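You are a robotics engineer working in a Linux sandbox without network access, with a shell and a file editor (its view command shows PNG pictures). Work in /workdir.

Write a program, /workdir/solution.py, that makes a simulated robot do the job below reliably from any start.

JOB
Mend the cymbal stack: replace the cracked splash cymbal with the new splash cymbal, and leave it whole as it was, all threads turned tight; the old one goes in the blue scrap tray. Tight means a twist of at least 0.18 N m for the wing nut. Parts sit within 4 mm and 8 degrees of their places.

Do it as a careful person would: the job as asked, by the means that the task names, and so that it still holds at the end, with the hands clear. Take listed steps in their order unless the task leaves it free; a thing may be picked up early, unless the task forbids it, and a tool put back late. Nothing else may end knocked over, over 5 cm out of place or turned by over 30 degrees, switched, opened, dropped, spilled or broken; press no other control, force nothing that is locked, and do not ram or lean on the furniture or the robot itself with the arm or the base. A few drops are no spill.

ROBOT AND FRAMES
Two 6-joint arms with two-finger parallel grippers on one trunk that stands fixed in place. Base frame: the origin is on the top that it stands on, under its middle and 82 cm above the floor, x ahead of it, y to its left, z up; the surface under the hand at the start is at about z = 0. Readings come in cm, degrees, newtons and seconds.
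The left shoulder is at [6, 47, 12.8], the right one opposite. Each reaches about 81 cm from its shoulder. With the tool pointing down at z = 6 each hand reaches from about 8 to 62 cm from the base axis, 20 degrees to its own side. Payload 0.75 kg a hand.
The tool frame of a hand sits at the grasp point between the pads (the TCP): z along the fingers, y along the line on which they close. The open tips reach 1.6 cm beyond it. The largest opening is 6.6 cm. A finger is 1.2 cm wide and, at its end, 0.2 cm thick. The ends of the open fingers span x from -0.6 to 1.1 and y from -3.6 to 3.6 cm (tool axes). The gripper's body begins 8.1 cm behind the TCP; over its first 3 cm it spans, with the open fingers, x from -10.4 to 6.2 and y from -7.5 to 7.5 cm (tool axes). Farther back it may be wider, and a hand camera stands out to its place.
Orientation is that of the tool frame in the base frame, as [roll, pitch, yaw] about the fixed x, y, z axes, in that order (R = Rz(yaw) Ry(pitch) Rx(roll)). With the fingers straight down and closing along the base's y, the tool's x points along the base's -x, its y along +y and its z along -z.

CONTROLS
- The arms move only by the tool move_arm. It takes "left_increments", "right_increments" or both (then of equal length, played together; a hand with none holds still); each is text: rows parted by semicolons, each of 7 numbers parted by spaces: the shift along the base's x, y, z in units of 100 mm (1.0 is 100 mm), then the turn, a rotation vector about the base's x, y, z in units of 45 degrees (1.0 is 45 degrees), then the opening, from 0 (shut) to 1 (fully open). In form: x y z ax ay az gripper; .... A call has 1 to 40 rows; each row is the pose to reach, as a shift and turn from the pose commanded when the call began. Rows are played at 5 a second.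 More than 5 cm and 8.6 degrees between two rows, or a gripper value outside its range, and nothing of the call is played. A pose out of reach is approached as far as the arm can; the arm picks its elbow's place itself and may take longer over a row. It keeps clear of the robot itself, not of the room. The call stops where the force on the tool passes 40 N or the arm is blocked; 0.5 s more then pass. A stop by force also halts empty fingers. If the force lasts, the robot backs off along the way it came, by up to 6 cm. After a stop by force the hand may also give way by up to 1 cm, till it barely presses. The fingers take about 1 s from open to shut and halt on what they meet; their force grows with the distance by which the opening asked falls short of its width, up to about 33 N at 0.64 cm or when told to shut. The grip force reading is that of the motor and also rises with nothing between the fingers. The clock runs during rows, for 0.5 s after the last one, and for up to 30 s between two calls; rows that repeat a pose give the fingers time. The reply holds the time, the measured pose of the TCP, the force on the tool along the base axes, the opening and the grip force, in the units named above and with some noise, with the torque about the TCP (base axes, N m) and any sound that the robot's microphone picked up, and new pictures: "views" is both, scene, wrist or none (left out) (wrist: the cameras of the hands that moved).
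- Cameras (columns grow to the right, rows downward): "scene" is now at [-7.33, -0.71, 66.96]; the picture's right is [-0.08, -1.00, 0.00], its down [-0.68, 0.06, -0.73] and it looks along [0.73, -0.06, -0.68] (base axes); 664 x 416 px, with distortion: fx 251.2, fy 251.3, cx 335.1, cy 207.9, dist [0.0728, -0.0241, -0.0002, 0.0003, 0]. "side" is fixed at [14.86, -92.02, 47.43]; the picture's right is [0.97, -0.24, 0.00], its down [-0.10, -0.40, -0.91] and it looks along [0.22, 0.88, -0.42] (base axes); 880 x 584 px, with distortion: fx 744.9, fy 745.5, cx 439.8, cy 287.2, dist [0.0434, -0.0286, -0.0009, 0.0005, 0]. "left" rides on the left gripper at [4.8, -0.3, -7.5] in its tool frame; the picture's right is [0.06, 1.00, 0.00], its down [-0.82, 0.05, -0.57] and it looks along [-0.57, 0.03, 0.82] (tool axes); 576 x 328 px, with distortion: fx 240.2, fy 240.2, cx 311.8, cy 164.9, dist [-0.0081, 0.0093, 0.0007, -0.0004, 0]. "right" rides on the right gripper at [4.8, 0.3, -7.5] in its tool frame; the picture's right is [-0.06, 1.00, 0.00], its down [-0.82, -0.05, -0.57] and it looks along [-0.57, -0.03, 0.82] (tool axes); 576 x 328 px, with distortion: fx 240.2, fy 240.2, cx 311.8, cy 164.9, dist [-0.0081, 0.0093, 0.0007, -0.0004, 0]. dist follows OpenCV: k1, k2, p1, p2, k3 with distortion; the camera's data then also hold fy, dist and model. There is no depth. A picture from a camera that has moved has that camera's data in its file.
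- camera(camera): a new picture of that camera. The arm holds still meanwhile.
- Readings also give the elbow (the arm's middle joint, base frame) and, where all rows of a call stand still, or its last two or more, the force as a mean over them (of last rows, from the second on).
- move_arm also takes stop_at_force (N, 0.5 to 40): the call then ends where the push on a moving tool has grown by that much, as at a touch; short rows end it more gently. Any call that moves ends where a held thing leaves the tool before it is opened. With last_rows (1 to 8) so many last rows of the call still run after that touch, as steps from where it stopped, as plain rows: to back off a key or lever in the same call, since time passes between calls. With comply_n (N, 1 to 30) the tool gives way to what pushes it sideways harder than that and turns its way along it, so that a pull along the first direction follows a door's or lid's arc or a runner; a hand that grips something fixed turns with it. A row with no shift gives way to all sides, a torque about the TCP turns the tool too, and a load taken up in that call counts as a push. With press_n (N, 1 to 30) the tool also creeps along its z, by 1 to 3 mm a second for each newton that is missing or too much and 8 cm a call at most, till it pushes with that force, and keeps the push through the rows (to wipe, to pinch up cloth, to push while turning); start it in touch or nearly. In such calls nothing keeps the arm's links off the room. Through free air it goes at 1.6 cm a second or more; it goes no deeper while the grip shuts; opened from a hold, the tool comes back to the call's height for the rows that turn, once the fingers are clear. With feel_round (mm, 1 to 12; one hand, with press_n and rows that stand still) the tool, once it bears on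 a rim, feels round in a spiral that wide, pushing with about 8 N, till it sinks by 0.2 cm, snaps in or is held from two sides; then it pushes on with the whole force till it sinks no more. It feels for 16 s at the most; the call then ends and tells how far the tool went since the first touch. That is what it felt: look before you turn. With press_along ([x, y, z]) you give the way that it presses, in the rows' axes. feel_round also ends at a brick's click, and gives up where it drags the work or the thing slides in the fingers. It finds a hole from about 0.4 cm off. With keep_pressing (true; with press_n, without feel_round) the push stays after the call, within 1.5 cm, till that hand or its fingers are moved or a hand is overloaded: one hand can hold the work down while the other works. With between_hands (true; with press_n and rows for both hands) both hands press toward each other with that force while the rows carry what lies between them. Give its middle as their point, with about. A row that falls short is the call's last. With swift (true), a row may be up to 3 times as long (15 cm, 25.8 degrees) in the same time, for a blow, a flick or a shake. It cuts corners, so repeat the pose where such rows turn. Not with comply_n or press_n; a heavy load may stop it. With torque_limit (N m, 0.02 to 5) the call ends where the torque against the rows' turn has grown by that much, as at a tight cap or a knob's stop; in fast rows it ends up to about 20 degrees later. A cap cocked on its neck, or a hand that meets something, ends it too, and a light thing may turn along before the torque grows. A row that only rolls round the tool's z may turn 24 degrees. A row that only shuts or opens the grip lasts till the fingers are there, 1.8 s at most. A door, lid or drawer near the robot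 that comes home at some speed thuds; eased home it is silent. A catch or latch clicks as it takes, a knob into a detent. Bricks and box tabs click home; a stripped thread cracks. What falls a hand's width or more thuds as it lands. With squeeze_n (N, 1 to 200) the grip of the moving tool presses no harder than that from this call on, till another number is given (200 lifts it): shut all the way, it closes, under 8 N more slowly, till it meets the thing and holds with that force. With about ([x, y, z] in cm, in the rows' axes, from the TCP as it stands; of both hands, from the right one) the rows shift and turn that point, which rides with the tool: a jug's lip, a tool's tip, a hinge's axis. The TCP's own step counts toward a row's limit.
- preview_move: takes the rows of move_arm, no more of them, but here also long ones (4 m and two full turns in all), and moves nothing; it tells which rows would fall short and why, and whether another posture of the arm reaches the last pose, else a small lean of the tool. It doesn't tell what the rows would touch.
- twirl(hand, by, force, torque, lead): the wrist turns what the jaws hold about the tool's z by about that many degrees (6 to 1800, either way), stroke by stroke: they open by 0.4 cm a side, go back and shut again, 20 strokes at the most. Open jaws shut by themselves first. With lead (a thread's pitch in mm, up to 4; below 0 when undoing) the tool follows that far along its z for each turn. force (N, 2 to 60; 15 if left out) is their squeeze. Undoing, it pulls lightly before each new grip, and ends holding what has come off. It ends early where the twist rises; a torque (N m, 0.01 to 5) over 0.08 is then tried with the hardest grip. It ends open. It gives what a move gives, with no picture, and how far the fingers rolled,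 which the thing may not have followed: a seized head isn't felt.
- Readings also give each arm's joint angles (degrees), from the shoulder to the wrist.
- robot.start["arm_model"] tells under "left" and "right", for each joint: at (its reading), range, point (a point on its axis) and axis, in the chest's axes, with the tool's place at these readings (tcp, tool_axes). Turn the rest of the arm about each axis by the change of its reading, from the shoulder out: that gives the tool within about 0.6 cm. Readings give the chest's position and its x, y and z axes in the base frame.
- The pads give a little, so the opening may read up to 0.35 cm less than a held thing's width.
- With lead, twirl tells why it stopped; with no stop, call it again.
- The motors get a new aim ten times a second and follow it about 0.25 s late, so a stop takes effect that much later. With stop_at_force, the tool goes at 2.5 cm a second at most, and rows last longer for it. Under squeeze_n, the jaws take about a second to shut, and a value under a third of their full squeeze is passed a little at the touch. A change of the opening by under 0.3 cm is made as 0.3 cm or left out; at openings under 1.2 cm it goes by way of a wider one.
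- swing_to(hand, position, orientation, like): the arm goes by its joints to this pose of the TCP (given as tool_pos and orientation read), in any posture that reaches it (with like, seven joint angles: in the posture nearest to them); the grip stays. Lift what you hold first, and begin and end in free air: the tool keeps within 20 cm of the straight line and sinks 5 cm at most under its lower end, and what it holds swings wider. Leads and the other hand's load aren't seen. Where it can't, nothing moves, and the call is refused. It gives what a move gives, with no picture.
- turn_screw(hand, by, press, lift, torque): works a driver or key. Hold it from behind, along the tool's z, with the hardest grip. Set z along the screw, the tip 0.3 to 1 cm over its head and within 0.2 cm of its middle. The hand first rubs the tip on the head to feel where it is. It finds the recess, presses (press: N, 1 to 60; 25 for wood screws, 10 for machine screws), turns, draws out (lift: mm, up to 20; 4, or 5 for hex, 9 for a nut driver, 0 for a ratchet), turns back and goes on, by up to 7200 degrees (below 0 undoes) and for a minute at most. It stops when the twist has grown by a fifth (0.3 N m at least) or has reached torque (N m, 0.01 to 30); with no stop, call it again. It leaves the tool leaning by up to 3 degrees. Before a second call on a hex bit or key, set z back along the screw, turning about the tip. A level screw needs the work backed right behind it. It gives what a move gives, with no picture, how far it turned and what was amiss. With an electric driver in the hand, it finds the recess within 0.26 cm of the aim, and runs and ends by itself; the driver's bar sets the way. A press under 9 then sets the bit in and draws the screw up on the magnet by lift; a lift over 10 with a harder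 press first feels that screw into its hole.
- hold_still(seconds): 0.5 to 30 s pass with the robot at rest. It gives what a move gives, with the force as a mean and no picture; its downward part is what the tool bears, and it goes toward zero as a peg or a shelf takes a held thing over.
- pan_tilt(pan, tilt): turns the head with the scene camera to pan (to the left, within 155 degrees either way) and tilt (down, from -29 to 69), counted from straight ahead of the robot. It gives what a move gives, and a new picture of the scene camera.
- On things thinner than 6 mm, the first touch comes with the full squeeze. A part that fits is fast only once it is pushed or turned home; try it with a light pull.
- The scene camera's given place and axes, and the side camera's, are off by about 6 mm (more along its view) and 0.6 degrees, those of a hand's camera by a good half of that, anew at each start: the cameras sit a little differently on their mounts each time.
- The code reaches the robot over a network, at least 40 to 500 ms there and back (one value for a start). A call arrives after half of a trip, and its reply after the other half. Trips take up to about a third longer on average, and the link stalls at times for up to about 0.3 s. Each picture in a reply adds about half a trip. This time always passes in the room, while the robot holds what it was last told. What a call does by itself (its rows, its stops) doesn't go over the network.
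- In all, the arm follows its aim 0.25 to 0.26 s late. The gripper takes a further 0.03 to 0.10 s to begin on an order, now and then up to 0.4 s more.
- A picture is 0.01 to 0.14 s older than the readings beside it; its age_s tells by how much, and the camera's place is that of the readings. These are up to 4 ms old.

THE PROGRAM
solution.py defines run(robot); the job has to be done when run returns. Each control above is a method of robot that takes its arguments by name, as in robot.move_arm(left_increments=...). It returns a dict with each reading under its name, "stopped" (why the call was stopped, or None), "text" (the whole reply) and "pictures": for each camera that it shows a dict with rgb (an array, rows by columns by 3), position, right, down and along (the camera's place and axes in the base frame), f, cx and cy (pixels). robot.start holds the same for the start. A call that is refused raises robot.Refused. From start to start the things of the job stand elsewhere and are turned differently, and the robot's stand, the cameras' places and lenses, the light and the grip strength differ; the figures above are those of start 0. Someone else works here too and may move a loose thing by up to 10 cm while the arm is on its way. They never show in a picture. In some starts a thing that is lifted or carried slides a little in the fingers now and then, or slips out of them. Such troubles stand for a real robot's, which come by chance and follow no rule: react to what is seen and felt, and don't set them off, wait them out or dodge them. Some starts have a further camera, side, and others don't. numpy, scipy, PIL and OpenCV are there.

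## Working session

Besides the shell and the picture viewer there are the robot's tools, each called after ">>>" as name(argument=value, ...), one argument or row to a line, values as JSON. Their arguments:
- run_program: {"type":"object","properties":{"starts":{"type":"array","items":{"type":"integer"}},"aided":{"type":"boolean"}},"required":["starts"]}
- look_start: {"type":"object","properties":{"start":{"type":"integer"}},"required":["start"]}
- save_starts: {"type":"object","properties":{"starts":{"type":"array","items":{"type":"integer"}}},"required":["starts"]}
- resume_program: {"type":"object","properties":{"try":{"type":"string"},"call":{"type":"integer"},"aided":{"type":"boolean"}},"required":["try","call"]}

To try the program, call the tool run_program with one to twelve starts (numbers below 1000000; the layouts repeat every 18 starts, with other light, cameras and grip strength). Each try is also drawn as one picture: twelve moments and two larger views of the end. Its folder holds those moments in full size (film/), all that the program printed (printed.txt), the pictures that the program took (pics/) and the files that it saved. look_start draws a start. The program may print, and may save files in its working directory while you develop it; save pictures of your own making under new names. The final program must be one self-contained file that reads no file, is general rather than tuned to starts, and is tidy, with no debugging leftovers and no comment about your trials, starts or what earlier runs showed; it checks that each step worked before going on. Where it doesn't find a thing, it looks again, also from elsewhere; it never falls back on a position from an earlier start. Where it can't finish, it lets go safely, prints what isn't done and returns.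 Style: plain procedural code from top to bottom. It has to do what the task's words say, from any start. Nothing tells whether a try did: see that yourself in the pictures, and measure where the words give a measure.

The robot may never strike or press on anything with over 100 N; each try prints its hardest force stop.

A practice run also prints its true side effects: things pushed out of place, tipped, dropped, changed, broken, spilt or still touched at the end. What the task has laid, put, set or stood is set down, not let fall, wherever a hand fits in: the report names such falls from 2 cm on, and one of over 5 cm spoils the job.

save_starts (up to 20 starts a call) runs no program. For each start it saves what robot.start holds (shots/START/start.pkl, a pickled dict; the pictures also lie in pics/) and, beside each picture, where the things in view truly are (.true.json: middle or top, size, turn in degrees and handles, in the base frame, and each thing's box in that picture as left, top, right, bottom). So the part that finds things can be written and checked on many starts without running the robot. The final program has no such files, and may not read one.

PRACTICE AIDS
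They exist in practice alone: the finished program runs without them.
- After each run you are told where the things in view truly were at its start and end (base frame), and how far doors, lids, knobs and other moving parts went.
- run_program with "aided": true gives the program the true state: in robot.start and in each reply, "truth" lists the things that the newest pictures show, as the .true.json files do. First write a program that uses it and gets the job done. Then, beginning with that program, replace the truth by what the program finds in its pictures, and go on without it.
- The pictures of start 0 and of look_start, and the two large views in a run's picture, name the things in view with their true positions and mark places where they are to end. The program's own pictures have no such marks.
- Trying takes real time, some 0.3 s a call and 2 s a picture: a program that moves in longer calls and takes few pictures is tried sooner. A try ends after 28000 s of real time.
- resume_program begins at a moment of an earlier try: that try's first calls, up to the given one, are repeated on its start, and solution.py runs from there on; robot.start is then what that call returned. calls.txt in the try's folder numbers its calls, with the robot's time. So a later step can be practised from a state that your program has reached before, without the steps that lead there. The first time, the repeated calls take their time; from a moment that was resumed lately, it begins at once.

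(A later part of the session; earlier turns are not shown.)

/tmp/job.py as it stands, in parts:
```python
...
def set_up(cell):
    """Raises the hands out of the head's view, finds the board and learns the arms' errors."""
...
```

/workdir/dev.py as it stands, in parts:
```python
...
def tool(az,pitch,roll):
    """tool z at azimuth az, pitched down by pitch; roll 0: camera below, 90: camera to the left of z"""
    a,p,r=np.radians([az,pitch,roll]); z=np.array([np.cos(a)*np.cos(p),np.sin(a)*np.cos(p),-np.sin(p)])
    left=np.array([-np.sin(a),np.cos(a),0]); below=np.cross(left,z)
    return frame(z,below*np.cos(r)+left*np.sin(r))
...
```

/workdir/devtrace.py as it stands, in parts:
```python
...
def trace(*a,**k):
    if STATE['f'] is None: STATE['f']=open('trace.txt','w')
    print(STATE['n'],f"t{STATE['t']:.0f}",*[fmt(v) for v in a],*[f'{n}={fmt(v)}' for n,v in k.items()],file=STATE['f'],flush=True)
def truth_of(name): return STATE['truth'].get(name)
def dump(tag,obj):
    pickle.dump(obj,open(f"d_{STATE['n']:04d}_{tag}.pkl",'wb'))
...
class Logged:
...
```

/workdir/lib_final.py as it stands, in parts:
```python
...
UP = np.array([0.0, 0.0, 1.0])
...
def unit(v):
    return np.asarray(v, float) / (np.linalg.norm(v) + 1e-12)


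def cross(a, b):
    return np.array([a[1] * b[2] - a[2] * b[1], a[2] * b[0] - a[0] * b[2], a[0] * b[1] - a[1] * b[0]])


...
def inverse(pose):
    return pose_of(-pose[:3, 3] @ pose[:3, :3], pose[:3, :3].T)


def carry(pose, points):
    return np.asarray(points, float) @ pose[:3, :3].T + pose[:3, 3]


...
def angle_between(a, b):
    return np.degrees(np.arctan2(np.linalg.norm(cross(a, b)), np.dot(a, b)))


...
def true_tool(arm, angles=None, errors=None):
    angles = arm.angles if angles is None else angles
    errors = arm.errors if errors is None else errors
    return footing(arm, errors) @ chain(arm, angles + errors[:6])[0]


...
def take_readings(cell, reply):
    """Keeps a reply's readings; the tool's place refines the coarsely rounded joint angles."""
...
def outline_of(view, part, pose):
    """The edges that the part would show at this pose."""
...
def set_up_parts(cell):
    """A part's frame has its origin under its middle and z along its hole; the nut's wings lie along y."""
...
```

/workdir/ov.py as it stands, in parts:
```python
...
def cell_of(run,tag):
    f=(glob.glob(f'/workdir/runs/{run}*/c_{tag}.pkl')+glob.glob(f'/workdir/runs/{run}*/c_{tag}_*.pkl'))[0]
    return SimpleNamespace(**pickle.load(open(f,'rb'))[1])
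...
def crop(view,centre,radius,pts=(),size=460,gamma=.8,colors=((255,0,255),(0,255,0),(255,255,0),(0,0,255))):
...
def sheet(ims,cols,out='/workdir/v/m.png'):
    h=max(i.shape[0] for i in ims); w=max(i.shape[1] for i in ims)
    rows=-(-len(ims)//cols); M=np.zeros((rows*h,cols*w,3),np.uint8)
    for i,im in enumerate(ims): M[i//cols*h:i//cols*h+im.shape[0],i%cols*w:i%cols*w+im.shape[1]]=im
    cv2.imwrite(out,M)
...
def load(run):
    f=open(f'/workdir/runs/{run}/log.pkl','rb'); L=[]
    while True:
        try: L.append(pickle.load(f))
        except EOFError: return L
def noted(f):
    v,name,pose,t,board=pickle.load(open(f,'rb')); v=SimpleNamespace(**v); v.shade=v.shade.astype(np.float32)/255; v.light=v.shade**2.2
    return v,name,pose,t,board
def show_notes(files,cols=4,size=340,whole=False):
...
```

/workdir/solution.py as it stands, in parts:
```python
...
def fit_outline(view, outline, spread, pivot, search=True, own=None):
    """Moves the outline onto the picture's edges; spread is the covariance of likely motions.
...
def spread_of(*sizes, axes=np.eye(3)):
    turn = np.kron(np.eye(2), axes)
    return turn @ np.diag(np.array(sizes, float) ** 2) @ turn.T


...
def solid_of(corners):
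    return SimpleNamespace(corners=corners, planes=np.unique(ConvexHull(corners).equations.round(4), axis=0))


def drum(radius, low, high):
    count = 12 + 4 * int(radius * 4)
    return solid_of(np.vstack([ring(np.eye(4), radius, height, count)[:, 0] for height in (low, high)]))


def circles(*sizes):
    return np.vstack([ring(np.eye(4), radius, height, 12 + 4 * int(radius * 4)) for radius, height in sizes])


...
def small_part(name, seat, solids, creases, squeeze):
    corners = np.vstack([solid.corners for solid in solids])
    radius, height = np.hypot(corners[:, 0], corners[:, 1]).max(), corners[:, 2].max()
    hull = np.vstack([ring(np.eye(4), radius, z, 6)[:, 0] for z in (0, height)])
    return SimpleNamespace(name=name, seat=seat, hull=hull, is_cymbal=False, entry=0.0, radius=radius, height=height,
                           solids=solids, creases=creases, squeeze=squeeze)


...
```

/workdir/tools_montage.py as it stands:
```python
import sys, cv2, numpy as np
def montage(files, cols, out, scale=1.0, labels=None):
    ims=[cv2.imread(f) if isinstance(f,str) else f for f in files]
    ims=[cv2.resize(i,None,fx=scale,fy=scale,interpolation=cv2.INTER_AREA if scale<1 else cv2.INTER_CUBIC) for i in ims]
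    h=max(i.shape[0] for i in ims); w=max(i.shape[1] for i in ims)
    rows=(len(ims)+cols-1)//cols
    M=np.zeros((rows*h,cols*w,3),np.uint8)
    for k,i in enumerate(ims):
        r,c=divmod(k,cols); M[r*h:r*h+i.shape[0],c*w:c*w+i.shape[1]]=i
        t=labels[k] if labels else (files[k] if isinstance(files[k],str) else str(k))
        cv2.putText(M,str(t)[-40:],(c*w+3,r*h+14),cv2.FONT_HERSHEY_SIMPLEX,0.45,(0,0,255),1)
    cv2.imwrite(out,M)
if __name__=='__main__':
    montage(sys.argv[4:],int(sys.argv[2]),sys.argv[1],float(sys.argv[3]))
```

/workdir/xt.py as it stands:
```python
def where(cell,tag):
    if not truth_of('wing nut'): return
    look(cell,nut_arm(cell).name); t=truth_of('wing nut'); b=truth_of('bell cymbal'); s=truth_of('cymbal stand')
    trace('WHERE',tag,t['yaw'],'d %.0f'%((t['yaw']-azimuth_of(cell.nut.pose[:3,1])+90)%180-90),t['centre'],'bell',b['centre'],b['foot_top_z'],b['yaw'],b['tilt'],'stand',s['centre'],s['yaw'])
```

View /workdir/runs/065_start114/film.png

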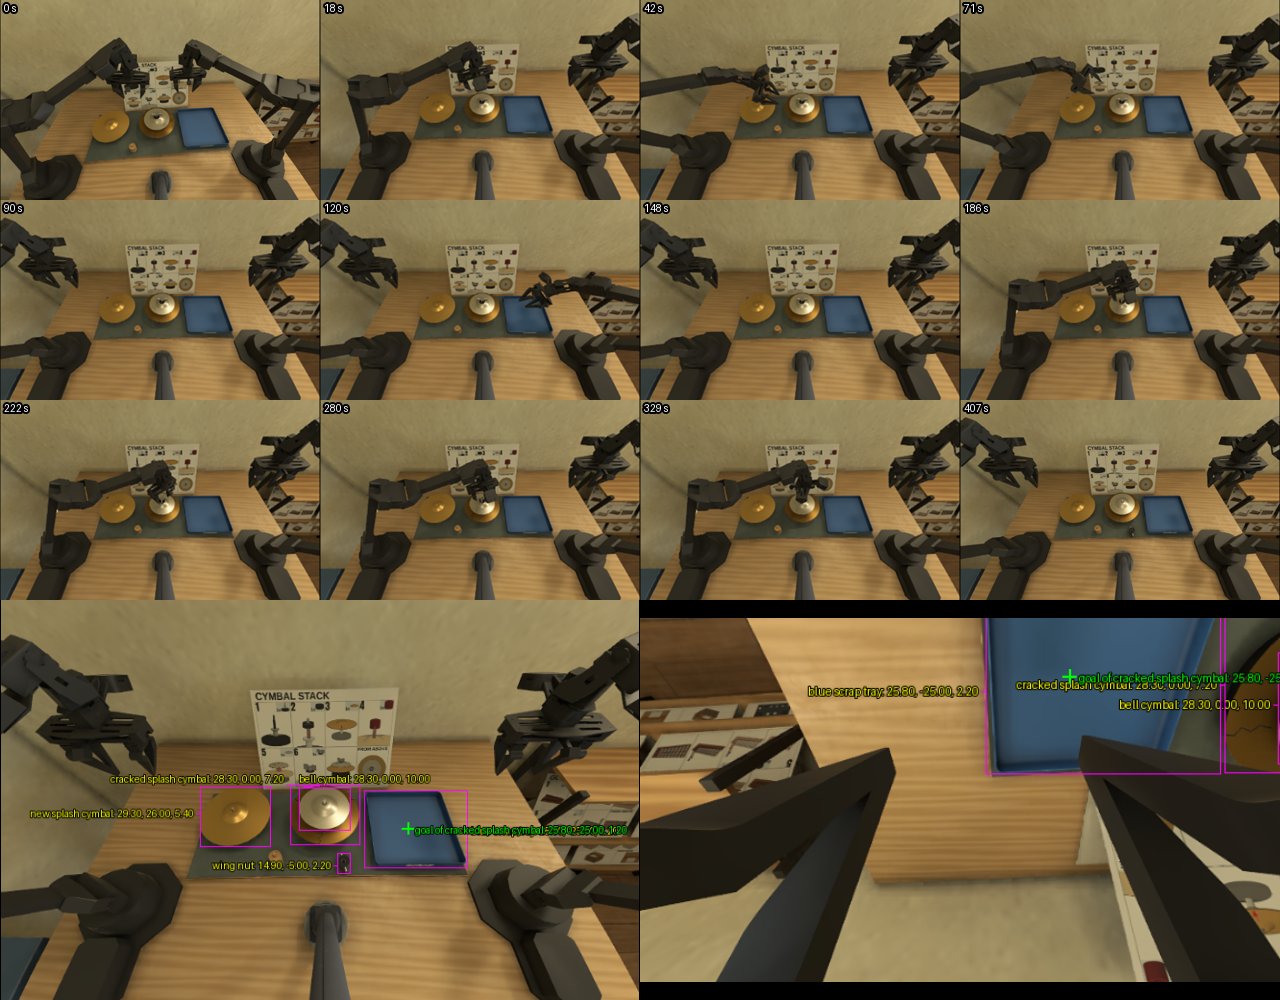

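```bash
cd /workdir && cat > sl.py <<'E'
import glob,re,sys,numpy as np
pat=sys.argv[1:] or ['05[68]','063','065']
for p in pat:
  for r in sorted(glob.glob(f'runs/{p}_start*')):
    out=[]; name=None
    for l in open(r+'/trace.txt'):
        m=re.match(r'(\d+) t\d+ fit (\w+ \w+)',l)
        if m: name=m[2]
        m=re.match(r'(\d+) t\d+ held change \[(.*)\]',l)
        if m:
            v=np.array(m[2].split(),float); cy='cymbal' in name or 'splash' in name
            if np.linalg.norm(v[:3])>(.9 if cy else .45) or np.linalg.norm(v[3:])>7: out.append(f'{m[1]} {name.split()[0]} {v[:3].round(1)} {v[3:].round().astype(int)}')
        if 'LOST' in l or 'MISSED' in l: out.append(l.strip()[:60])
    if out: print(r[5:],' | '.join(out[:6]))
E
python sl.py | cut -c1-330; ./tr 065_start115 "STEP|MISSED|held|entry|plan|shut" 170 | sed -n '/shut nut/,$p' | head -50
```

```text
056_start10 291 bell [-0.2  1.5 -0.3] [-10  -1  -2] | 298 t762 MISSED the bell cymbal did not go over the rod | 322 wing [0.4 0.  0.3] [-1  5  1]
056_start14 239 t557 MISSED the cracked splash does not lie flat in the  | 239 t557 MISSED the right arm has no room for the next move | 239 t557 MISSED the right arm has no room for the next move | 239 t557 MISSED the right arm has no room for the next move | 239 t557 MISSED the right arm has no room for the next move | 239 t55
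056_start3 236 bell [1.1 0.1 0.4] [-1  4  0] | 326 wing [ 0.1 -0.1  0.5] [ 3 -5  1]
056_start4 210 t473 MISSED the cracked splash does not lie flat in the  | 210 t473 MISSED the right arm has no room for the next move | 210 t473 MISSED the right arm has no room for the next move | 210 t473 MISSED the right arm has no room for the next move | 210 t473 MISSED the right arm has no room for the next move | 210 t473
058_start0 268 bell [ 0.3  1.3 -0.6] [-9  1  2] | 275 t666 MISSED the bell cymbal did not go over the rod
058_start20 268 bell [ 0.3  1.1 -0.4] [-7  0  5]
058_start22 265 bell [ 0.3  1.1 -0.4] [-6  0  5] | 285 wing [ 0.4  0.  -0.4] [0 5 0]
058_start23 285 wing [ 0.8 -0.1  1.6] [1 7 0]
058_start24 274 t642 MISSED the red felt did not stay where it was set
058_start25 218 new [1.2 0.  0.3] [ 0  4 -1]
058_start27 284 wing [ 0.3 -0.  -0.4] [2 3 3]
063_start107 191 cracked [-0.4 -1.1 -0.1] [ 7 -2  1] | 192 t490 MISSED the right arm has no room for the next move | 194 t490 MISSED the right arm has no room for the next move | 196 t490 MISSED the right arm has no room for the next move | 198 t490 MISSED the right arm has no room for the next move | 200 t490 MISSED the right a
065_start114 149 t336 LOST wing nut 0.00 [22.74 -2.48 27.16] | 149 t336 MISSED the wing nut slipped out of the fingers
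065_start115 149 wing [-0.1 -0.   0.8] [0 1 0] | 227 new [-1.2 -0.   0. ] [ 0 -5  2] | 297 wing [ 0.4  0.1 -0.5] [-2  5 -1] | 304 t726 MISSED the wing nut did not go over the rod | 318 wing [ 0.3 -0.  -0.5] [-1  6 -2] | 322 wing [ 0.9 -0.   0.4] [1 2 2]
065_start118 209 bell [0.6 0.  0.8] [0 2 1] | 304 wing [0.4 0.  1.7] [ 0 -1 -1] | 311 wing [-0.4 -0.1  0.4] [ 2 -6 -3]
065_start119 172 red [0.3 0.  0.3] [0 5 1] | 246 red [0.3 0.  0.5] [0 2 0] | 286 wing [0.6 0.  0.8] [0 6 0]
065_start120 158 wing [-0.  -0.   1.1] [ 0 -3  0] | 222 bell [-0.6  0.1  0.8] [-1 -2  1]
065_start122 148 wing [0.1 0.  0.5] [-1 -4 -2] | 268 bell [-1.1  0.2  0.7] [-1 -4  2] | 282 t683 MISSED the wing nut is not where it was | 295 wing [-0.5 -0.1  1. ] [ 2 -6  1] | 299 wing [ 0.8  0.1 -0.1] [-2  9 -3]
288 t680 shut nut 5.09 28.80
290 t684 NOTE held nut true [-13.6  -8.6   7.9] tilt 0 yaw -14.00 err [ 0.14  0.26 -0.2 ]
290 t684 held change [-0.01 -0.09 -0.11  0.98  0.09 -0.06]
290 t684 plan right {'room': (8.741731216081073)}
294 t700 NOTE held nut true [-0.3 -0.5 16. ] tilt 2 yaw -26.00 err [ 0.12  0.32 -0.24]
294 t700 held change [ 0.15 -0.01  0.05  0.96 -2.61  1.66]
297 t705 NOTE held nut true [-0.1 -0.1 14.4] tilt 4 yaw -25.00 err [-0.07 -0.11  0.05]
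297 t705 held change [ 0.42  0.07 -0.46 -1.83  4.7  -1.02]
297 t705 entry [-0.24 -0.28 13.09] [ 2.9  4.4 12.5]
299 t709 NOTE held nut true [ 0.  -0.2 13.9] tilt 2 yaw -25.00 err [-0.07 -0.02  0.07]
299 t709 held change [-0.07 -0.    0.02 -0.08 -2.64 -0.69]
299 t709 entry [-0.12 -0.24 12.6 ] [ 6.3 13.9  4.5]
301 t715 NOTE held nut true [-0.1 -0.2 13.9] tilt 2 yaw -26.00 err [-0.02 -0.06  0.07]
301 t715 held change [-0.05 -0.    0.02  0.01 -2.32 -0.24]
301 t715 entry [-0.14 -0.23 12.6 ] [ 4.6  6.1 -0.4]
303 t723 NOTE held nut true [ 0.  -0.3 13.9] tilt 4 yaw -26.00 err [-0.01  0.    0.04]
303 t723 held change [-0.11 -0.    0.03 -0.27 -3.86 -0.92]
303 t723 entry [ 0.   -0.19 12.57] [ 6.3 12.6  3.5]
304 t726 MISSED the nut did not go over the rod
304 t726 plan right {'room': (4.3859042860843775), 'azimuth': (61.47893271645354)}
306 t730 NOTE held nut true [-13.2  -7.3   6.4] tilt 4 yaw -28.00 err [-0.03 -0.02  0.06]
306 t730 held change [ 0.12  0.05 -0.3  -0.55 -4.59  1.53]
311 t738 STEP ['new', 'felt', 'bell'] lost [] held [None, None]
311 t738 plan right {'room': 3.2, 'spin': 0, 'opening': 1.0}
316 t746 shut nut 5.09 29.00
318 t749 NOTE held nut true [-14.   -8.5   7.9] tilt 0 yaw -28.00 err [-0.12 -0.11  0.12]
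318 t749 held change [ 0.33 -0.01 -0.54 -1.15  5.57 -2.01]
318 t749 plan right {'room': (8.393332601608847)}
322 t764 NOTE held nut true [-0.2 -0.5 15.1] tilt 1 yaw -25.00 err [-0.07 -0.1   0.07]
322 t764 held change [ 0.88 -0.01  0.41  1.21  1.8   2.28]
326 t770 NOTE held nut true [ 0.1  0.2 13.8] tilt 1 yaw -26.00 err [-0.03 -0.13  0.12]
326 t770 held change [ 0.08  0.   -0.05  0.27  2.76  0.44]
326 t770 entry [ 0.05  0.02 12.55] [1.  3.  8.6]
328 t774 NOTE held nut true [ 0.1  0.  13.4] tilt 3 yaw -26.00 err [-0.07 -0.06  0.11]
328 t774 held change [ 0.02 -0.   -0.01  0.04  0.72  0.25]
328 t774 entry [-0.01 -0.14 12.15] [2.  4.9 2. ]
332 t780 STEP ['new', 'felt', 'bell', 'nut'] lost [] held [None, None]
494 t1053 STEP ['new', 'felt', 'bell', 'nut'] lost [] held [None, None]
```

```bash
cd /workdir && python - <<'E'
from ov import *
c=cell_of('065_start114','148')
for a in c.arms.values(): print(a.limits.T, a.points)
a=c.arms['left']; print(a.angles, true_tool(a)[:3,3], c.nut.in_hand)
L=load('065_start114')
for n,name,kw,d in L:
    if n==149: print(kw['left_increments'].replace('; ','\n')[:700]); print(d['text'][:900])
E
cat mx; cat x17.py | head -30; python - <<'E'
import sys; sys.path.insert(0,'/workdir')
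from ov import *
fs=sorted(glob.glob('/workdir/runs/065_start114/n_01[4-6]*'))
show_notes(fs[:6],3,440,whole=True)
E
```

```text
[[-175. -104.    2. -175. -105. -175.]
 [ 175.   70.  178.  175.  126.  175.]] [[ 5.99 47.    8.  ]
 [ 5.99 47.   12.8 ]
 [11.94 47.01 42.81]
 [11.95 47.   62.8 ]
 [11.94 47.   72.81]
 [11.93 47.   83.28]]
[[-175. -104.    2. -175. -105. -175.]
 [ 175.   70.  178.  175.  126.  175.]] [[  6.03 -47.     8.  ]
 [  6.03 -47.    12.8 ]
 [ 11.98 -47.    42.8 ]
 [ 11.98 -46.99  62.8 ]
 [ 11.98 -47.    72.8 ]
 [ 11.98 -47.    83.28]]
[ 63.52  35.35  46.25   3.81  97.51 -28.61] [28.73 -0.09 18.22] [[ 1.   -0.03 -0.01  0.05]
 [-0.03 -1.   -0.   -0.02]
 [-0.01  0.   -1.    2.5 ]
 [ 0.    0.    0.    1.  ]]
-0.07874 -0.03247 0.27995 -0.06915 -0.03117 0.11971 0.00000
-0.17304 -0.06401 0.44278 -0.10980 -0.03849 0.23526 0.00000
-0.26976 -0.08891 0.60592 -0.15266 -0.03991 0.35054 0.00000
-0.36856 -0.10702 0.76921 -0.19727 -0.03525 0.46544 0.00000
-0.46913 -0.11821 0.93247 -0.24310 -0.02432 0.57985 0.00000
-0.57113 -0.12237 1.09554 -0.28966 -0.00698 0.69365 0.00000
-0.67420 -0.11940 1.25825 -0.33641 0.01687 0.80673 0.00000
-0.77800 -0.10923 1.42040 -0.38281 0.04734 0.91897 0.00000
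-0.88218 -0.09180 1.58185 -0.42832 0.08447 1.03026 0.00000
-0.98636 -0.06707 1.74240 -0.47237 0.12829 1.14047 0.00000
-1.09020 -0.03504 1.90189 -0.51439 0.17879 1.24947 0.00000
-1.19332 0.00432 2.06015 -0.55381 0.23593 1.3
time_s: 336.1
left_tool_pos: [21.8, -2.07, 29.69]
left_orientation: [-174.0, 15.5, 122.3]
left_ft_force: [0.1, 0.6, 2.3]
left_ft_torque: [0.09, 0.11, -0.02]
left_gripper_width: 0.0
left_gripper_force: 0.1
left_joint angles: [71.3, 25.1, 0.0, 42.5, 2.3, 95.9, 13.2]
left_elbow: [11.81, 29.81, 37.41]
right_tool_pos: [22.75, -36.65, 30.05]
right_orientation: [177.8, 1.6, -178.9]
right_ft_force: [-0.5, -0.7, -0.5]
right_ft_torque: [-0.02, 0.02, 0.01]
right_gripper_width: 6.6
right_gripper_force: 0.1
right_joint angles: [30.6, -30.3, 0.0, 104.2, 1.2, 103.6, 29.7]
right_elbow: [-2.61, -52.11, 41.69]
left joints allow a turn about the tool's z of: [180.0, -160.0]
chest position: [0.01, 0.0, 12.8]
chest axes: [[1.0, 0.0, 0.0], [0.0, 1.0, 0.0], [0.0, 0.0, 1.0]]
head pan, tilt: [0.0, 55.1]
stopped in row 8 (left hand): the held thing left the tool; the commanded pose is now the measured one
#!/bin/bash
# mx xN.py: dev build with an experiment's run()
cd /workdir; python - "$1" <<'PY'
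import sys
open('/tmp/job.py','w').write(open('xt.py').read()+open('src/z_run.py').read().split('def run(')[0]+open(sys.argv[1]).read())
PY
python build.py /tmp/job.py && python -c "import ast;ast.parse(open('solution.py').read())" && python -m pyflakes solution.py 2>/dev/null | grep -v "devtrace\|may be undefined"
exit 0
def bias(cell, arm, v):
    if not arm.in_step: get_in_step(cell, arm)
    command = arm.angles - droop(arm, arm.angles) + np.linalg.solve(jacobian(arm, arm.angles), v)
    send_rows(cell, arm, [(arm.command + command) / 2, command, command], 0.0)

def sync(cell,arm,tag):
    look(cell,arm.name); t=truth_of('wing nut'); b=truth_of('bell cymbal'); s=truth_of('cymbal stand')
    d=(t['yaw']-azimuth_of(cell.nut.pose[:3,1])+90)%180-90
    cell.nut.pose=cell.nut.pose@shifted(turning(UP*d),UP*THREAD_PITCH*d/360)
    cell.nut.pose[:2,3]=(cell.board[:3,3]+np.array(t['centre'])-STATE['S'])[:2]
    trace('WHERE',tag,'%.3f'%cell.nut.pose[2,3],t['yaw'],'d %.0f'%d,t['centre'],'bell',b['centre'],b['foot_top_z'],b['yaw'],b['tilt'],'stand',s['centre'],s['yaw'])

def forward(cell,arm,angle,limit=.4):
    log=[]; t0=twist_of(arm); T=0
    while twist_of(arm)-t0<angle and T<limit:
        turn_nut(cell,arm,1.5 if T>.12 else 4,4,rests=2); T=cell.reply[arm.name+'_ft_torque'][2]; log.append('%.0f:%.0f'%(twist_of(arm)-t0,T*100))
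    trace('SURVEY',arm.force,' '.join(log))
    return T<limit

def run(robot):
    import pickle
    from devtrace import STATE as ST
    global STATE; STATE=ST
    robot = Logged(robot)
    cell = SimpleNamespace(robot=robot)
    n,d,q,S=pickle.load(open('/workdir/runs/058_start21/c_300_733.0.pkl','rb')); vars(cell).update(d); STATE['S']=S; STATE['n']=415
    take_readings(cell,robot.start)
    arm=nut_arm(cell); arm.in_step=False; arm.opening=1.0; get_in_step(cell,arm)
    cell.nut.pose=pose_of([*cell.nut.pose[:2,3],10.948],rotation(UP*(156-90)))
    sync(cell,arm,'first')
```

View /workdir/v/m.png

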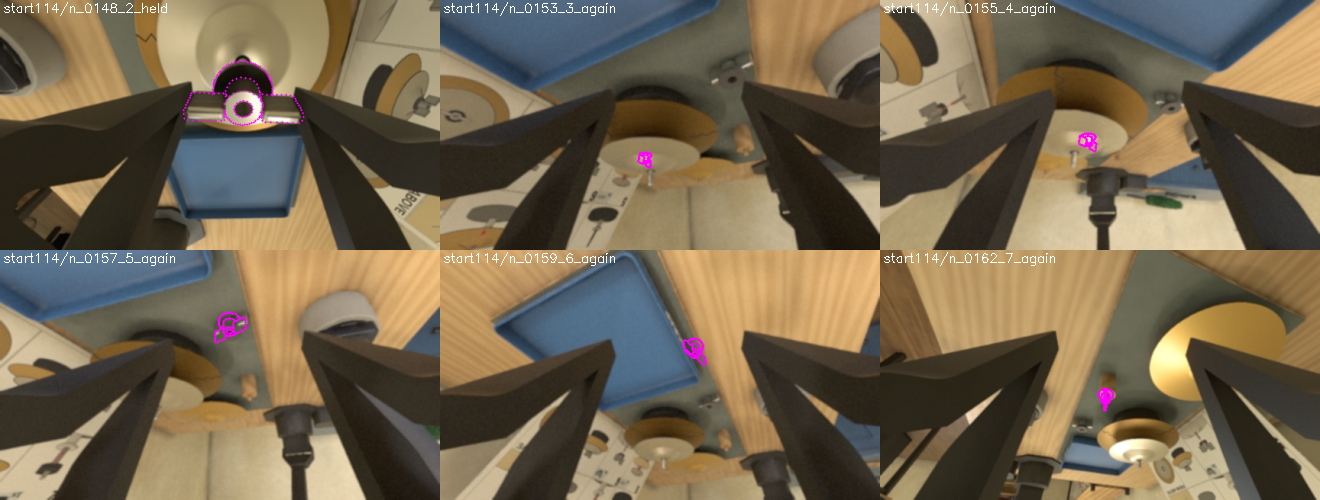

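```bash
cd /workdir && cat > x20.py <<'E'
def run(robot):
    robot = Logged(robot)
    cell = SimpleNamespace(robot=robot, setbacks=0)
    set_up(cell); take_readings(cell, robot.start)
    arm=cell.arms['left']; nut=cell.nut
    rows=[r for r in __import__('pickle').load(open('/tmp/rows.pkl','rb'))]
    prev=np.zeros(7)
    for r in rows[:12]:
        d=r-prev; prev=r
        rep=take_readings(cell,robot.move_arm(left_increments=' '.join('%.4f'%v for v in d),views='wrist'))
        t=truth_of('wing nut'); tool=true_tool(arm)
        trace('ROW',tool[:3,3],arm.width,rep['left_gripper_force'],carry(inverse(tool),np.array(t['centre'])),t['tilt'],rep['stopped'])
        if not arm.held: break
E
python - <<'E'
from ov import *
for n,name,kw,d in load('065_start114'):
    if n==149: pickle.dump([np.array(r.split(),float) for r in kw['left_increments'].split(';')],open('/tmp/rows.pkl','wb'))
E
./mx x20.py
```

```text
(no output)
```

>>> resume_program(
  try="065_start114",
  call=148,
  aided=true,
)

```text
start 114: the program ran to its end; ended at 344 s after 12 calls; force stops 0; side effects: cy nut is still touched; picture: runs/066_start114/film.png
truly, at the start (base frame, cm): new splash cymbal middle [29.3, 26.0, 5.4], turned -90.0 degrees; bell cymbal middle [28.3, 0.0, 10.0], turned -90.0 degrees; wing nut middle [28.3, 0.0, 12.4], turned -90.0 degrees; cracked splash cymbal middle [28.3, 0.0, 7.2], turned -90.0 degrees; scrap top [25.8, -25.0, 1.2], turned -90.0 degrees; blue scrap tray middle [25.8, -25.0, 2.2], turned -90.0 degrees; cymbal stand middle [28.3, 0.0, 6.9], turned -90.0 degrees; cymbal leaflet middle [51.3, -0.6, 13.3], turned -89.0 degrees; cymbal board middle [25.8, -0.5, 3.8], turned -90.0 degrees
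truly, at the end (base frame, cm): new splash cymbal middle [29.3, 26.0, 5.4], turned -90.0 degrees; bell cymbal middle [28.3, 0.0, 10.0], turned -90.0 degrees; wing nut middle [16.7, -1.4, 36.3], turned 57.0 degrees; cracked splash cymbal middle [28.3, 0.0, 7.2], turned -90.0 degrees; scrap top [25.8, -25.0, 1.2], turned -90.0 degrees; blue scrap tray middle [25.8, -25.0, 2.2], turned -90.0 degrees; cymbal stand middle [28.3, 0.0, 6.9], turned -90.0 degrees; cymbal board middle [25.8, -0.5, 3.8], turned -90.0 degrees
```

```bash
cd /workdir && ./tr 066 . 200
```

```text
149 t334 ROW [27.92 -0.63 19.51] 5.10 29.20 [-0.04 -0.33  1.21] 2 None
150 t335 ROW [26.88 -0.97 21.25] 5.10 29.70 [ 0.08 -0.41  1.14] 4 None
151 t336 ROW [25.95 -1.35 22.9 ] 5.10 28.80 [ 0.04 -0.41  1.19] 6 None
152 t336 ROW [25.03 -1.58 24.66] 5.16 0.50 [ 0.16 -0.38  1.24] 9 None
153 t337 ROW [24.11 -1.68 26.53] 5.10 29.10 [ 0.23 -0.39  1.71] 11 None
154 t338 ROW [23.08 -2.   27.7 ] 5.10 28.30 [ 0.32 -0.33  1.68] 13 None
155 t339 ROW [22.13 -1.82 29.52] 5.10 28.80 [ 0.35 -0.37  1.6 ] 15 None
156 t340 ROW [21.12 -1.88 30.89] 5.10 29.10 [ 0.24 -0.31  1.61] 17 None
157 t341 ROW [20.16 -1.75 32.78] 5.10 29.20 [ 0.35 -0.3   1.69] 19 None
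158 t342 ROW [19.18 -1.47 34.38] 5.10 29.40 [ 0.44 -0.23  1.69] 20 None
159 t342 ROW [18.1  -1.15 36.32] 5.10 28.90 [ 0.42 -0.26  1.66] 22 None
160 t343 ROW [17.02 -0.82 37.88] 5.10 29.00 [ 0.45 -0.22  1.64] 23 None
```

```bash
cd /workdir && ./mk; python - <<'E'
from ov import *
fs=[glob.glob(f'runs/065_start115/n_0{n}*held.pkl')[0] for n in (290,294,297,306,318,322)]
ims=[]
c=SimpleNamespace(); set_up_parts(c)
for f in fs:
    v,name,pose,t,board=noted(f)
    im=crop(v,carry(pose,UP*1.3),3.4,[outline_of(v,c.nut,pose)],520,.7)
    v2=SimpleNamespace(**vars(v)); v2.shade=np.dstack([v.covered.astype(np.float32)]*3)
    m=crop(v2,carry(pose,UP*1.3),3.4,[],520); im[...,0]=np.maximum(im[...,0],m[...,0]//3)
    cv2.putText(im,f[-18:],(3,14),0,.5,(255,255,255),1); ims.append(im)
sheet(ims,3)
E
```

```text
(no output)
```

View /workdir/v/m.png

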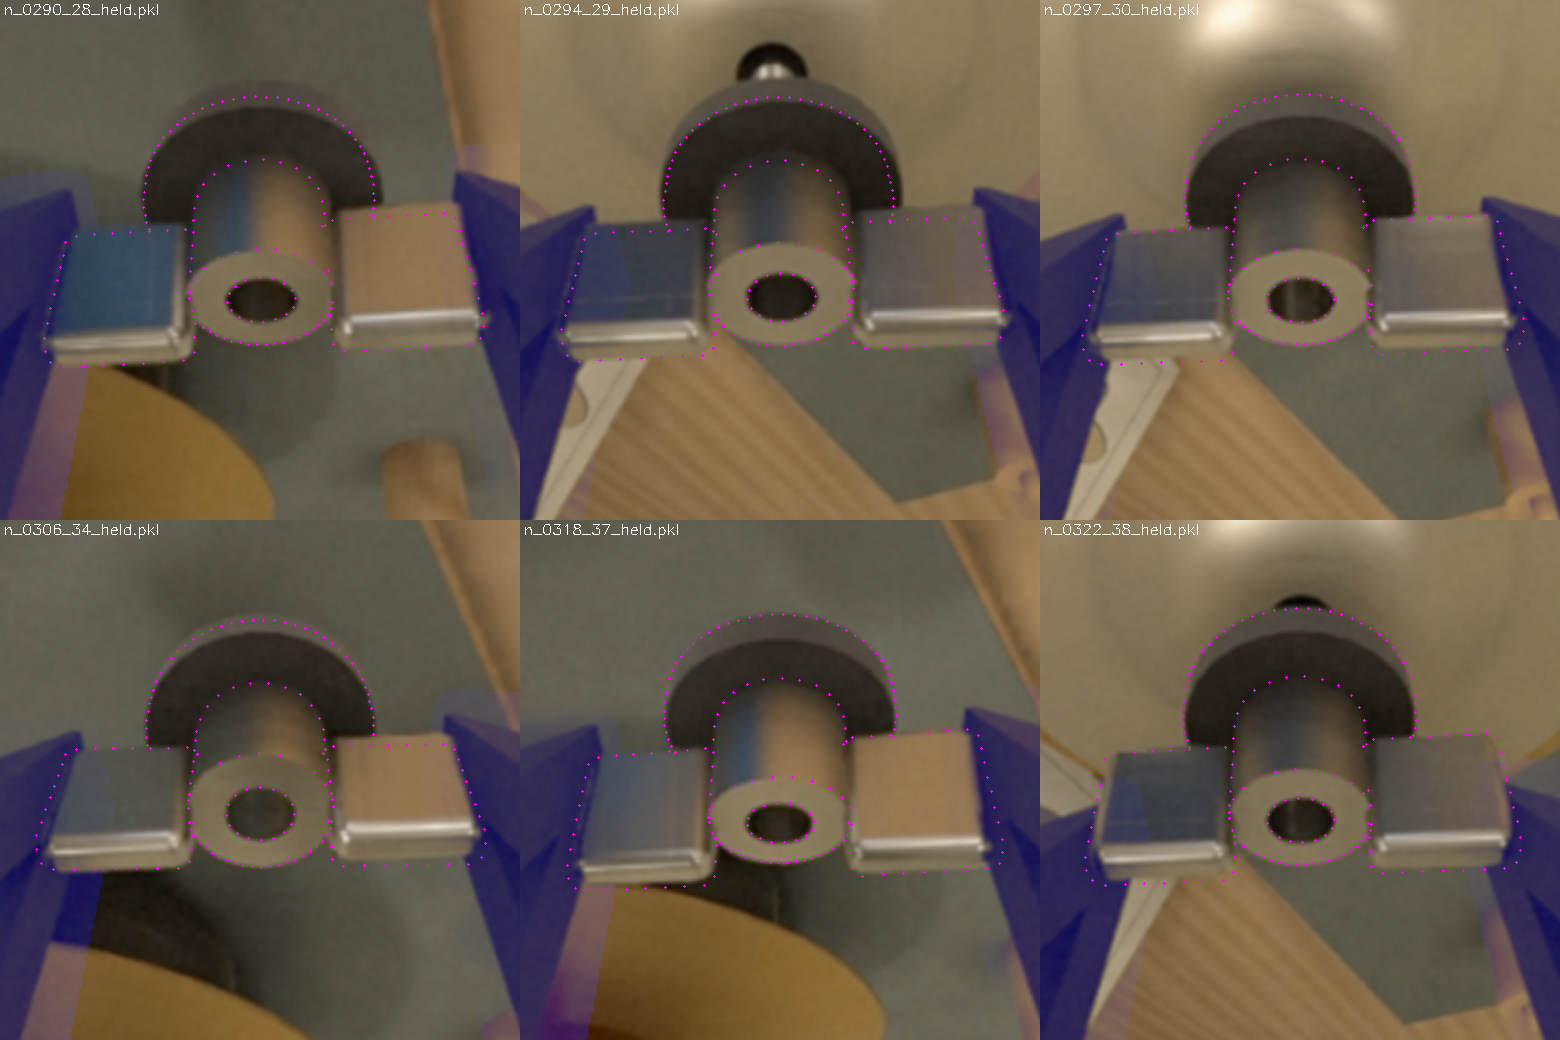

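```bash
cd /workdir && cat h1.py; cat > /tmp/d.py <<'E'
import sys; sys.path.insert(0,'/workdir')
from ov import *
import solution as S
from multiprocessing import Pool
fs=[f for r in ('058','065') for f in sorted(glob.glob(f'/workdir/runs/{r}_start*/n_*held.pkl'))]
N=[]
for f in fs:
    d=pickle.load(open(f,'rb'))
    if d[1]=='wing nut' and d[3]: N.append(f)
print(len(N))
def model(p):
    wt,wr,hr,hh,br,w,y0,y1,z0,z1=p
    wings=[solid_of(np.array(list(product((-w,w),(y0*s,y1*s),(z0,z1))))) for s in (1,-1)]
    return small_part('wing nut',11,[drum(wr,0,wt),drum(hr,wt,hh)]+wings,circles((hr,hh),(br,hh),(br,0),(wr,wt),(wr,0)),200)
def one(a):
    f,p=a; v,name,pose,t,board=noted(f); m=model(p); best=None
    for dx,dz,pitch in((0,0,0),):
      q=pose
      for st in (True,False):
        fit=fit_outline(v,outline_of(v,m,q),spread_of(.3,.3,.3,3,3,2),carry(q,UP*1.3),st); q=fit.motion@q
    return fit.miss,fit.share
if __name__=='__main__':
    P=Pool(2); p=np.array([.35,1.6,.9,2.0,.42,.22,.85,2.57,.85,2.7]); sub=N[::4]
    sc=lambda p:np.mean(P.map(one,[(f,p) for f in sub]),axis=0)
    best=sc(p); print(best)
    for step in (.05,.025):
        for i in (0,3,9,8,7,5,1,2,4,6):
            for s in (1,-1):
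                moved=False
                while True:
                    q=p.copy(); q[i]+=s*step*(1 if i in(0,3,8,9,6) else .6); r=sc(q)
                    if r[0]<best[0]-.001: p,best,moved=q,r,True
                    else: break
                if moved: break
        print(p.round(3).tolist(),best,flush=True)
E
time python /tmp/d.py
```

```text
# offline: replays see_held on saved views of cymbals; prints errors against truth
import sys,glob,pickle,re,numpy as np,importlib,subprocess
subprocess.run('cat xt.py src/z_run.py > /tmp/job.py; python build.py /tmp/job.py final /workdir/lib_final.py',shell=True)
import lib_final as L
from types import SimpleNamespace
import cv2
def log_of(d):
    out={}; f=open(d+'/log.pkl','rb')
    while True:
        try: n,name,kw,r=pickle.load(f)
        except EOFError: return out
        out[n]=r
def view_from(v):
    v=SimpleNamespace(**v); v.shade=v.shade.astype(np.float32)/255; v.light=v.shade**2.2; return v
def cases(d,kinds=('bell cymbal','new splash','cracked splash'),tag='held'):
    log=log_of(d); cps=sorted((int(f.split('/')[-1].split('_')[1]),f) for f in glob.glob(d+'/c_[0-9]*'))
    shuts=[int(l.split()[0]) for l in open(d+'/trace.txt') if l.split()[2]=='shut']
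    for f in sorted(glob.glob(d+f'/n_*_{tag}.pkl')):
        n=int(f.split('/')[-1].split('_')[1]); v,name,pose,t,board=pickle.load(open(f,'rb'))
        if name not in kinds or t is None: continue
        cp=pickle.load(open([c for k,c in cps if k<=n][-1],'rb')); cell=SimpleNamespace(**cp[1]); S=cp[3]
        if S is None: continue
        for a in cell.arms.values(): a.held=None
        L.take_readings(cell,log[max(k for k in log if k<=n and 'left_joint angles' in log[k])])
        yield f,n,cell,view_from(v),next(p for p in cell.parts if p.name==name),pose,np.array(t['centre'])-S+cell.board[:3,3],t,max([s for s in shuts if s<=n] or [0])
def replay(d):
    memory={}; out=[]
    for f,n,cell,view,part,pose,true,t,shut in cases(d):
        arm=min(cell.arms.values(),key=lambda a:np.linalg.norm(L.true_tool(a)[:3,3]-true)+(50 if a.width>1 else 0))
        for p in cell.parts:
            if p is not part and p.pose is None: p.pose=L.pose_of((0,0,-50))
        tool=L.true_tool(arm); roll=min((90,-90),key=lambda r:-(tool@L.inverse(L.pinch_on(part,0,r)))[2,2])
        part.in_hand=memory.get((part.name,shut),L.inverse(L.pinch_on(part,0,roll))); part.pose=None; arm.held=part
        L.look=lambda cell,name:view
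        good=L.see_held(cell,arm); memory[part.name,shut]=part.in_hand
        p=tool@part.in_hand; err=p[:3,3]+p[:3,2]*(part.height/2+.02)-true
        out.append((f,part.name,good,err,L.angle_between(p[:3,2],L.UP)-t['tilt'],p))
    return out
if __name__=='__main__':
    from multiprocessing import Pool
    np.set_printoptions(precision=2,suppress=True)
    res=sum(Pool(2).map(replay,sorted(sum((glob.glob(f'runs/{p}*') for p in sys.argv[1:]),[]))),[])
    pickle.dump(res,open('/tmp/h1.pkl','wb'))
    for name in ('bell cymbal','new splash','cracked splash'):
        r=[x for x in res if x[1]==name]; e=np.array([x[3] for x in r])
        print(name,len(r),'good',sum(x[2] for x in r),'mean',e.mean(0),'rms',np.sqrt((e**2).mean(0)))
    for x in res:
        if np.linalg.norm(x[3])>.45 or not x[2]: print(x[0][5:],x[1][:4],x[2],x[3],'%.0f'%x[4])
130
[0.52 0.69]
[0.45, 1.6, 0.9, 2.1, 0.45, 0.22, 0.85, 2.57, 0.9, 2.7] [0.4 0.8]
[0.5, 1.6, 0.9, 2.1, 0.435, 0.22, 0.825, 2.57, 0.875, 2.7] [0.34 0.82]
real	5m11.654s
user	9m6.325s
sys	0m27.225s
```

```bash
cd /workdir && cat > /tmp/e.py <<'E'
import sys; sys.path.insert(0,'/tmp'); sys.path.insert(0,'/workdir')
from d import *
def two(a):
    f,p=a; v,name,pose,t,board=noted(f); m=model(p); q=pose
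    for st in (True,False,False):
        fit=fit_outline(v,outline_of(v,m,q),spread_of(.3,.3,.3,3,3,2),carry(q,UP*1.3),st); q=fit.motion@q
    import re
    S=np.array(re.search(r'cymbal',name+'cymbal') and [0,0,0.])
    cp=pickle.load(open(sorted(glob.glob(f.rsplit('/',1)[0]+'/c_1[0-9][0-9]_*'))[-1],'rb')); S=cp[3]
    err=carry(q,UP*1.39)-board[:3,3]-(np.array(t['centre'])-S)
    x=unit((v.pose[:3,3]-q[:3,3])*[1,1,0])
    return fit.miss,fit.share,err@x,err@cross(UP,x),err[2],angle_between(q[:3,2],UP)-t['tilt']
if __name__=='__main__':
    P=Pool(2); sub=N[::2]
    for p in ([.35,1.6,.9,2.0,.42,.22,.85,2.57,.85,2.7],[0.5,1.6,0.9,2.1,0.435,0.22,0.825,2.57,0.875,2.7],[0.5,1.6,0.9,2.15,0.435,0.22,0.825,2.57,0.925,2.76],[0.5,1.6,0.9,2.2,0.435,0.23,0.825,2.57,0.95,2.8],[0.55,1.6,0.9,2.2,0.435,0.22,0.825,2.57,0.95,2.8],[0.5,1.6,0.9,2.1,0.435,0.22,0.825,2.57,0.875,2.76]):
        r=np.array(P.map(two,[(f,p) for f in sub])); print(p,'\n  mean',r.mean(0).round(3).tolist(),'std',r.std(0).round(2),flush=True)
E
time python /tmp/e.py
```

```text
130
[0.35, 1.6, 0.9, 2.0, 0.42, 0.22, 0.85, 2.57, 0.85, 2.7] 
  mean [0.522, 0.69, 0.053, -0.019, 0.099, 0.914] std [0.05 0.06 0.07 0.05 0.07 1.79]
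[0.5, 1.6, 0.9, 2.1, 0.435, 0.22, 0.825, 2.57, 0.875, 2.7] 
  mean [0.339, 0.827, 0.017, -0.017, -0.038, 0.151] std [0.04 0.05 0.05 0.05 0.05 0.62]
[0.5, 1.6, 0.9, 2.15, 0.435, 0.22, 0.825, 2.57, 0.925, 2.76] 
  mean [0.367, 0.825, -0.007, -0.017, -0.105, 0.198] std [0.03 0.05 0.05 0.05 0.06 0.61]
[0.5, 1.6, 0.9, 2.2, 0.435, 0.23, 0.825, 2.57, 0.95, 2.8] 
  mean [0.411, 0.8, -0.03, -0.017, -0.167, 0.429] std [0.04 0.04 0.06 0.05 0.07 0.81]
[0.55, 1.6, 0.9, 2.2, 0.435, 0.22, 0.825, 2.57, 0.95, 2.8] 
  mean [0.387, 0.825, -0.019, -0.017, -0.158, 0.389] std [0.03 0.05 0.05 0.05 0.06 0.79]
[0.5, 1.6, 0.9, 2.1, 0.435, 0.22, 0.825, 2.57, 0.875, 2.76] 
  mean [0.36, 0.803, 0.015, -0.017, -0.043, 0.205] std [0.05 0.06 0.05 0.05 0.05 0.67]
real	1m19.805s
user	2m18.125s
sys	0m7.146s
```

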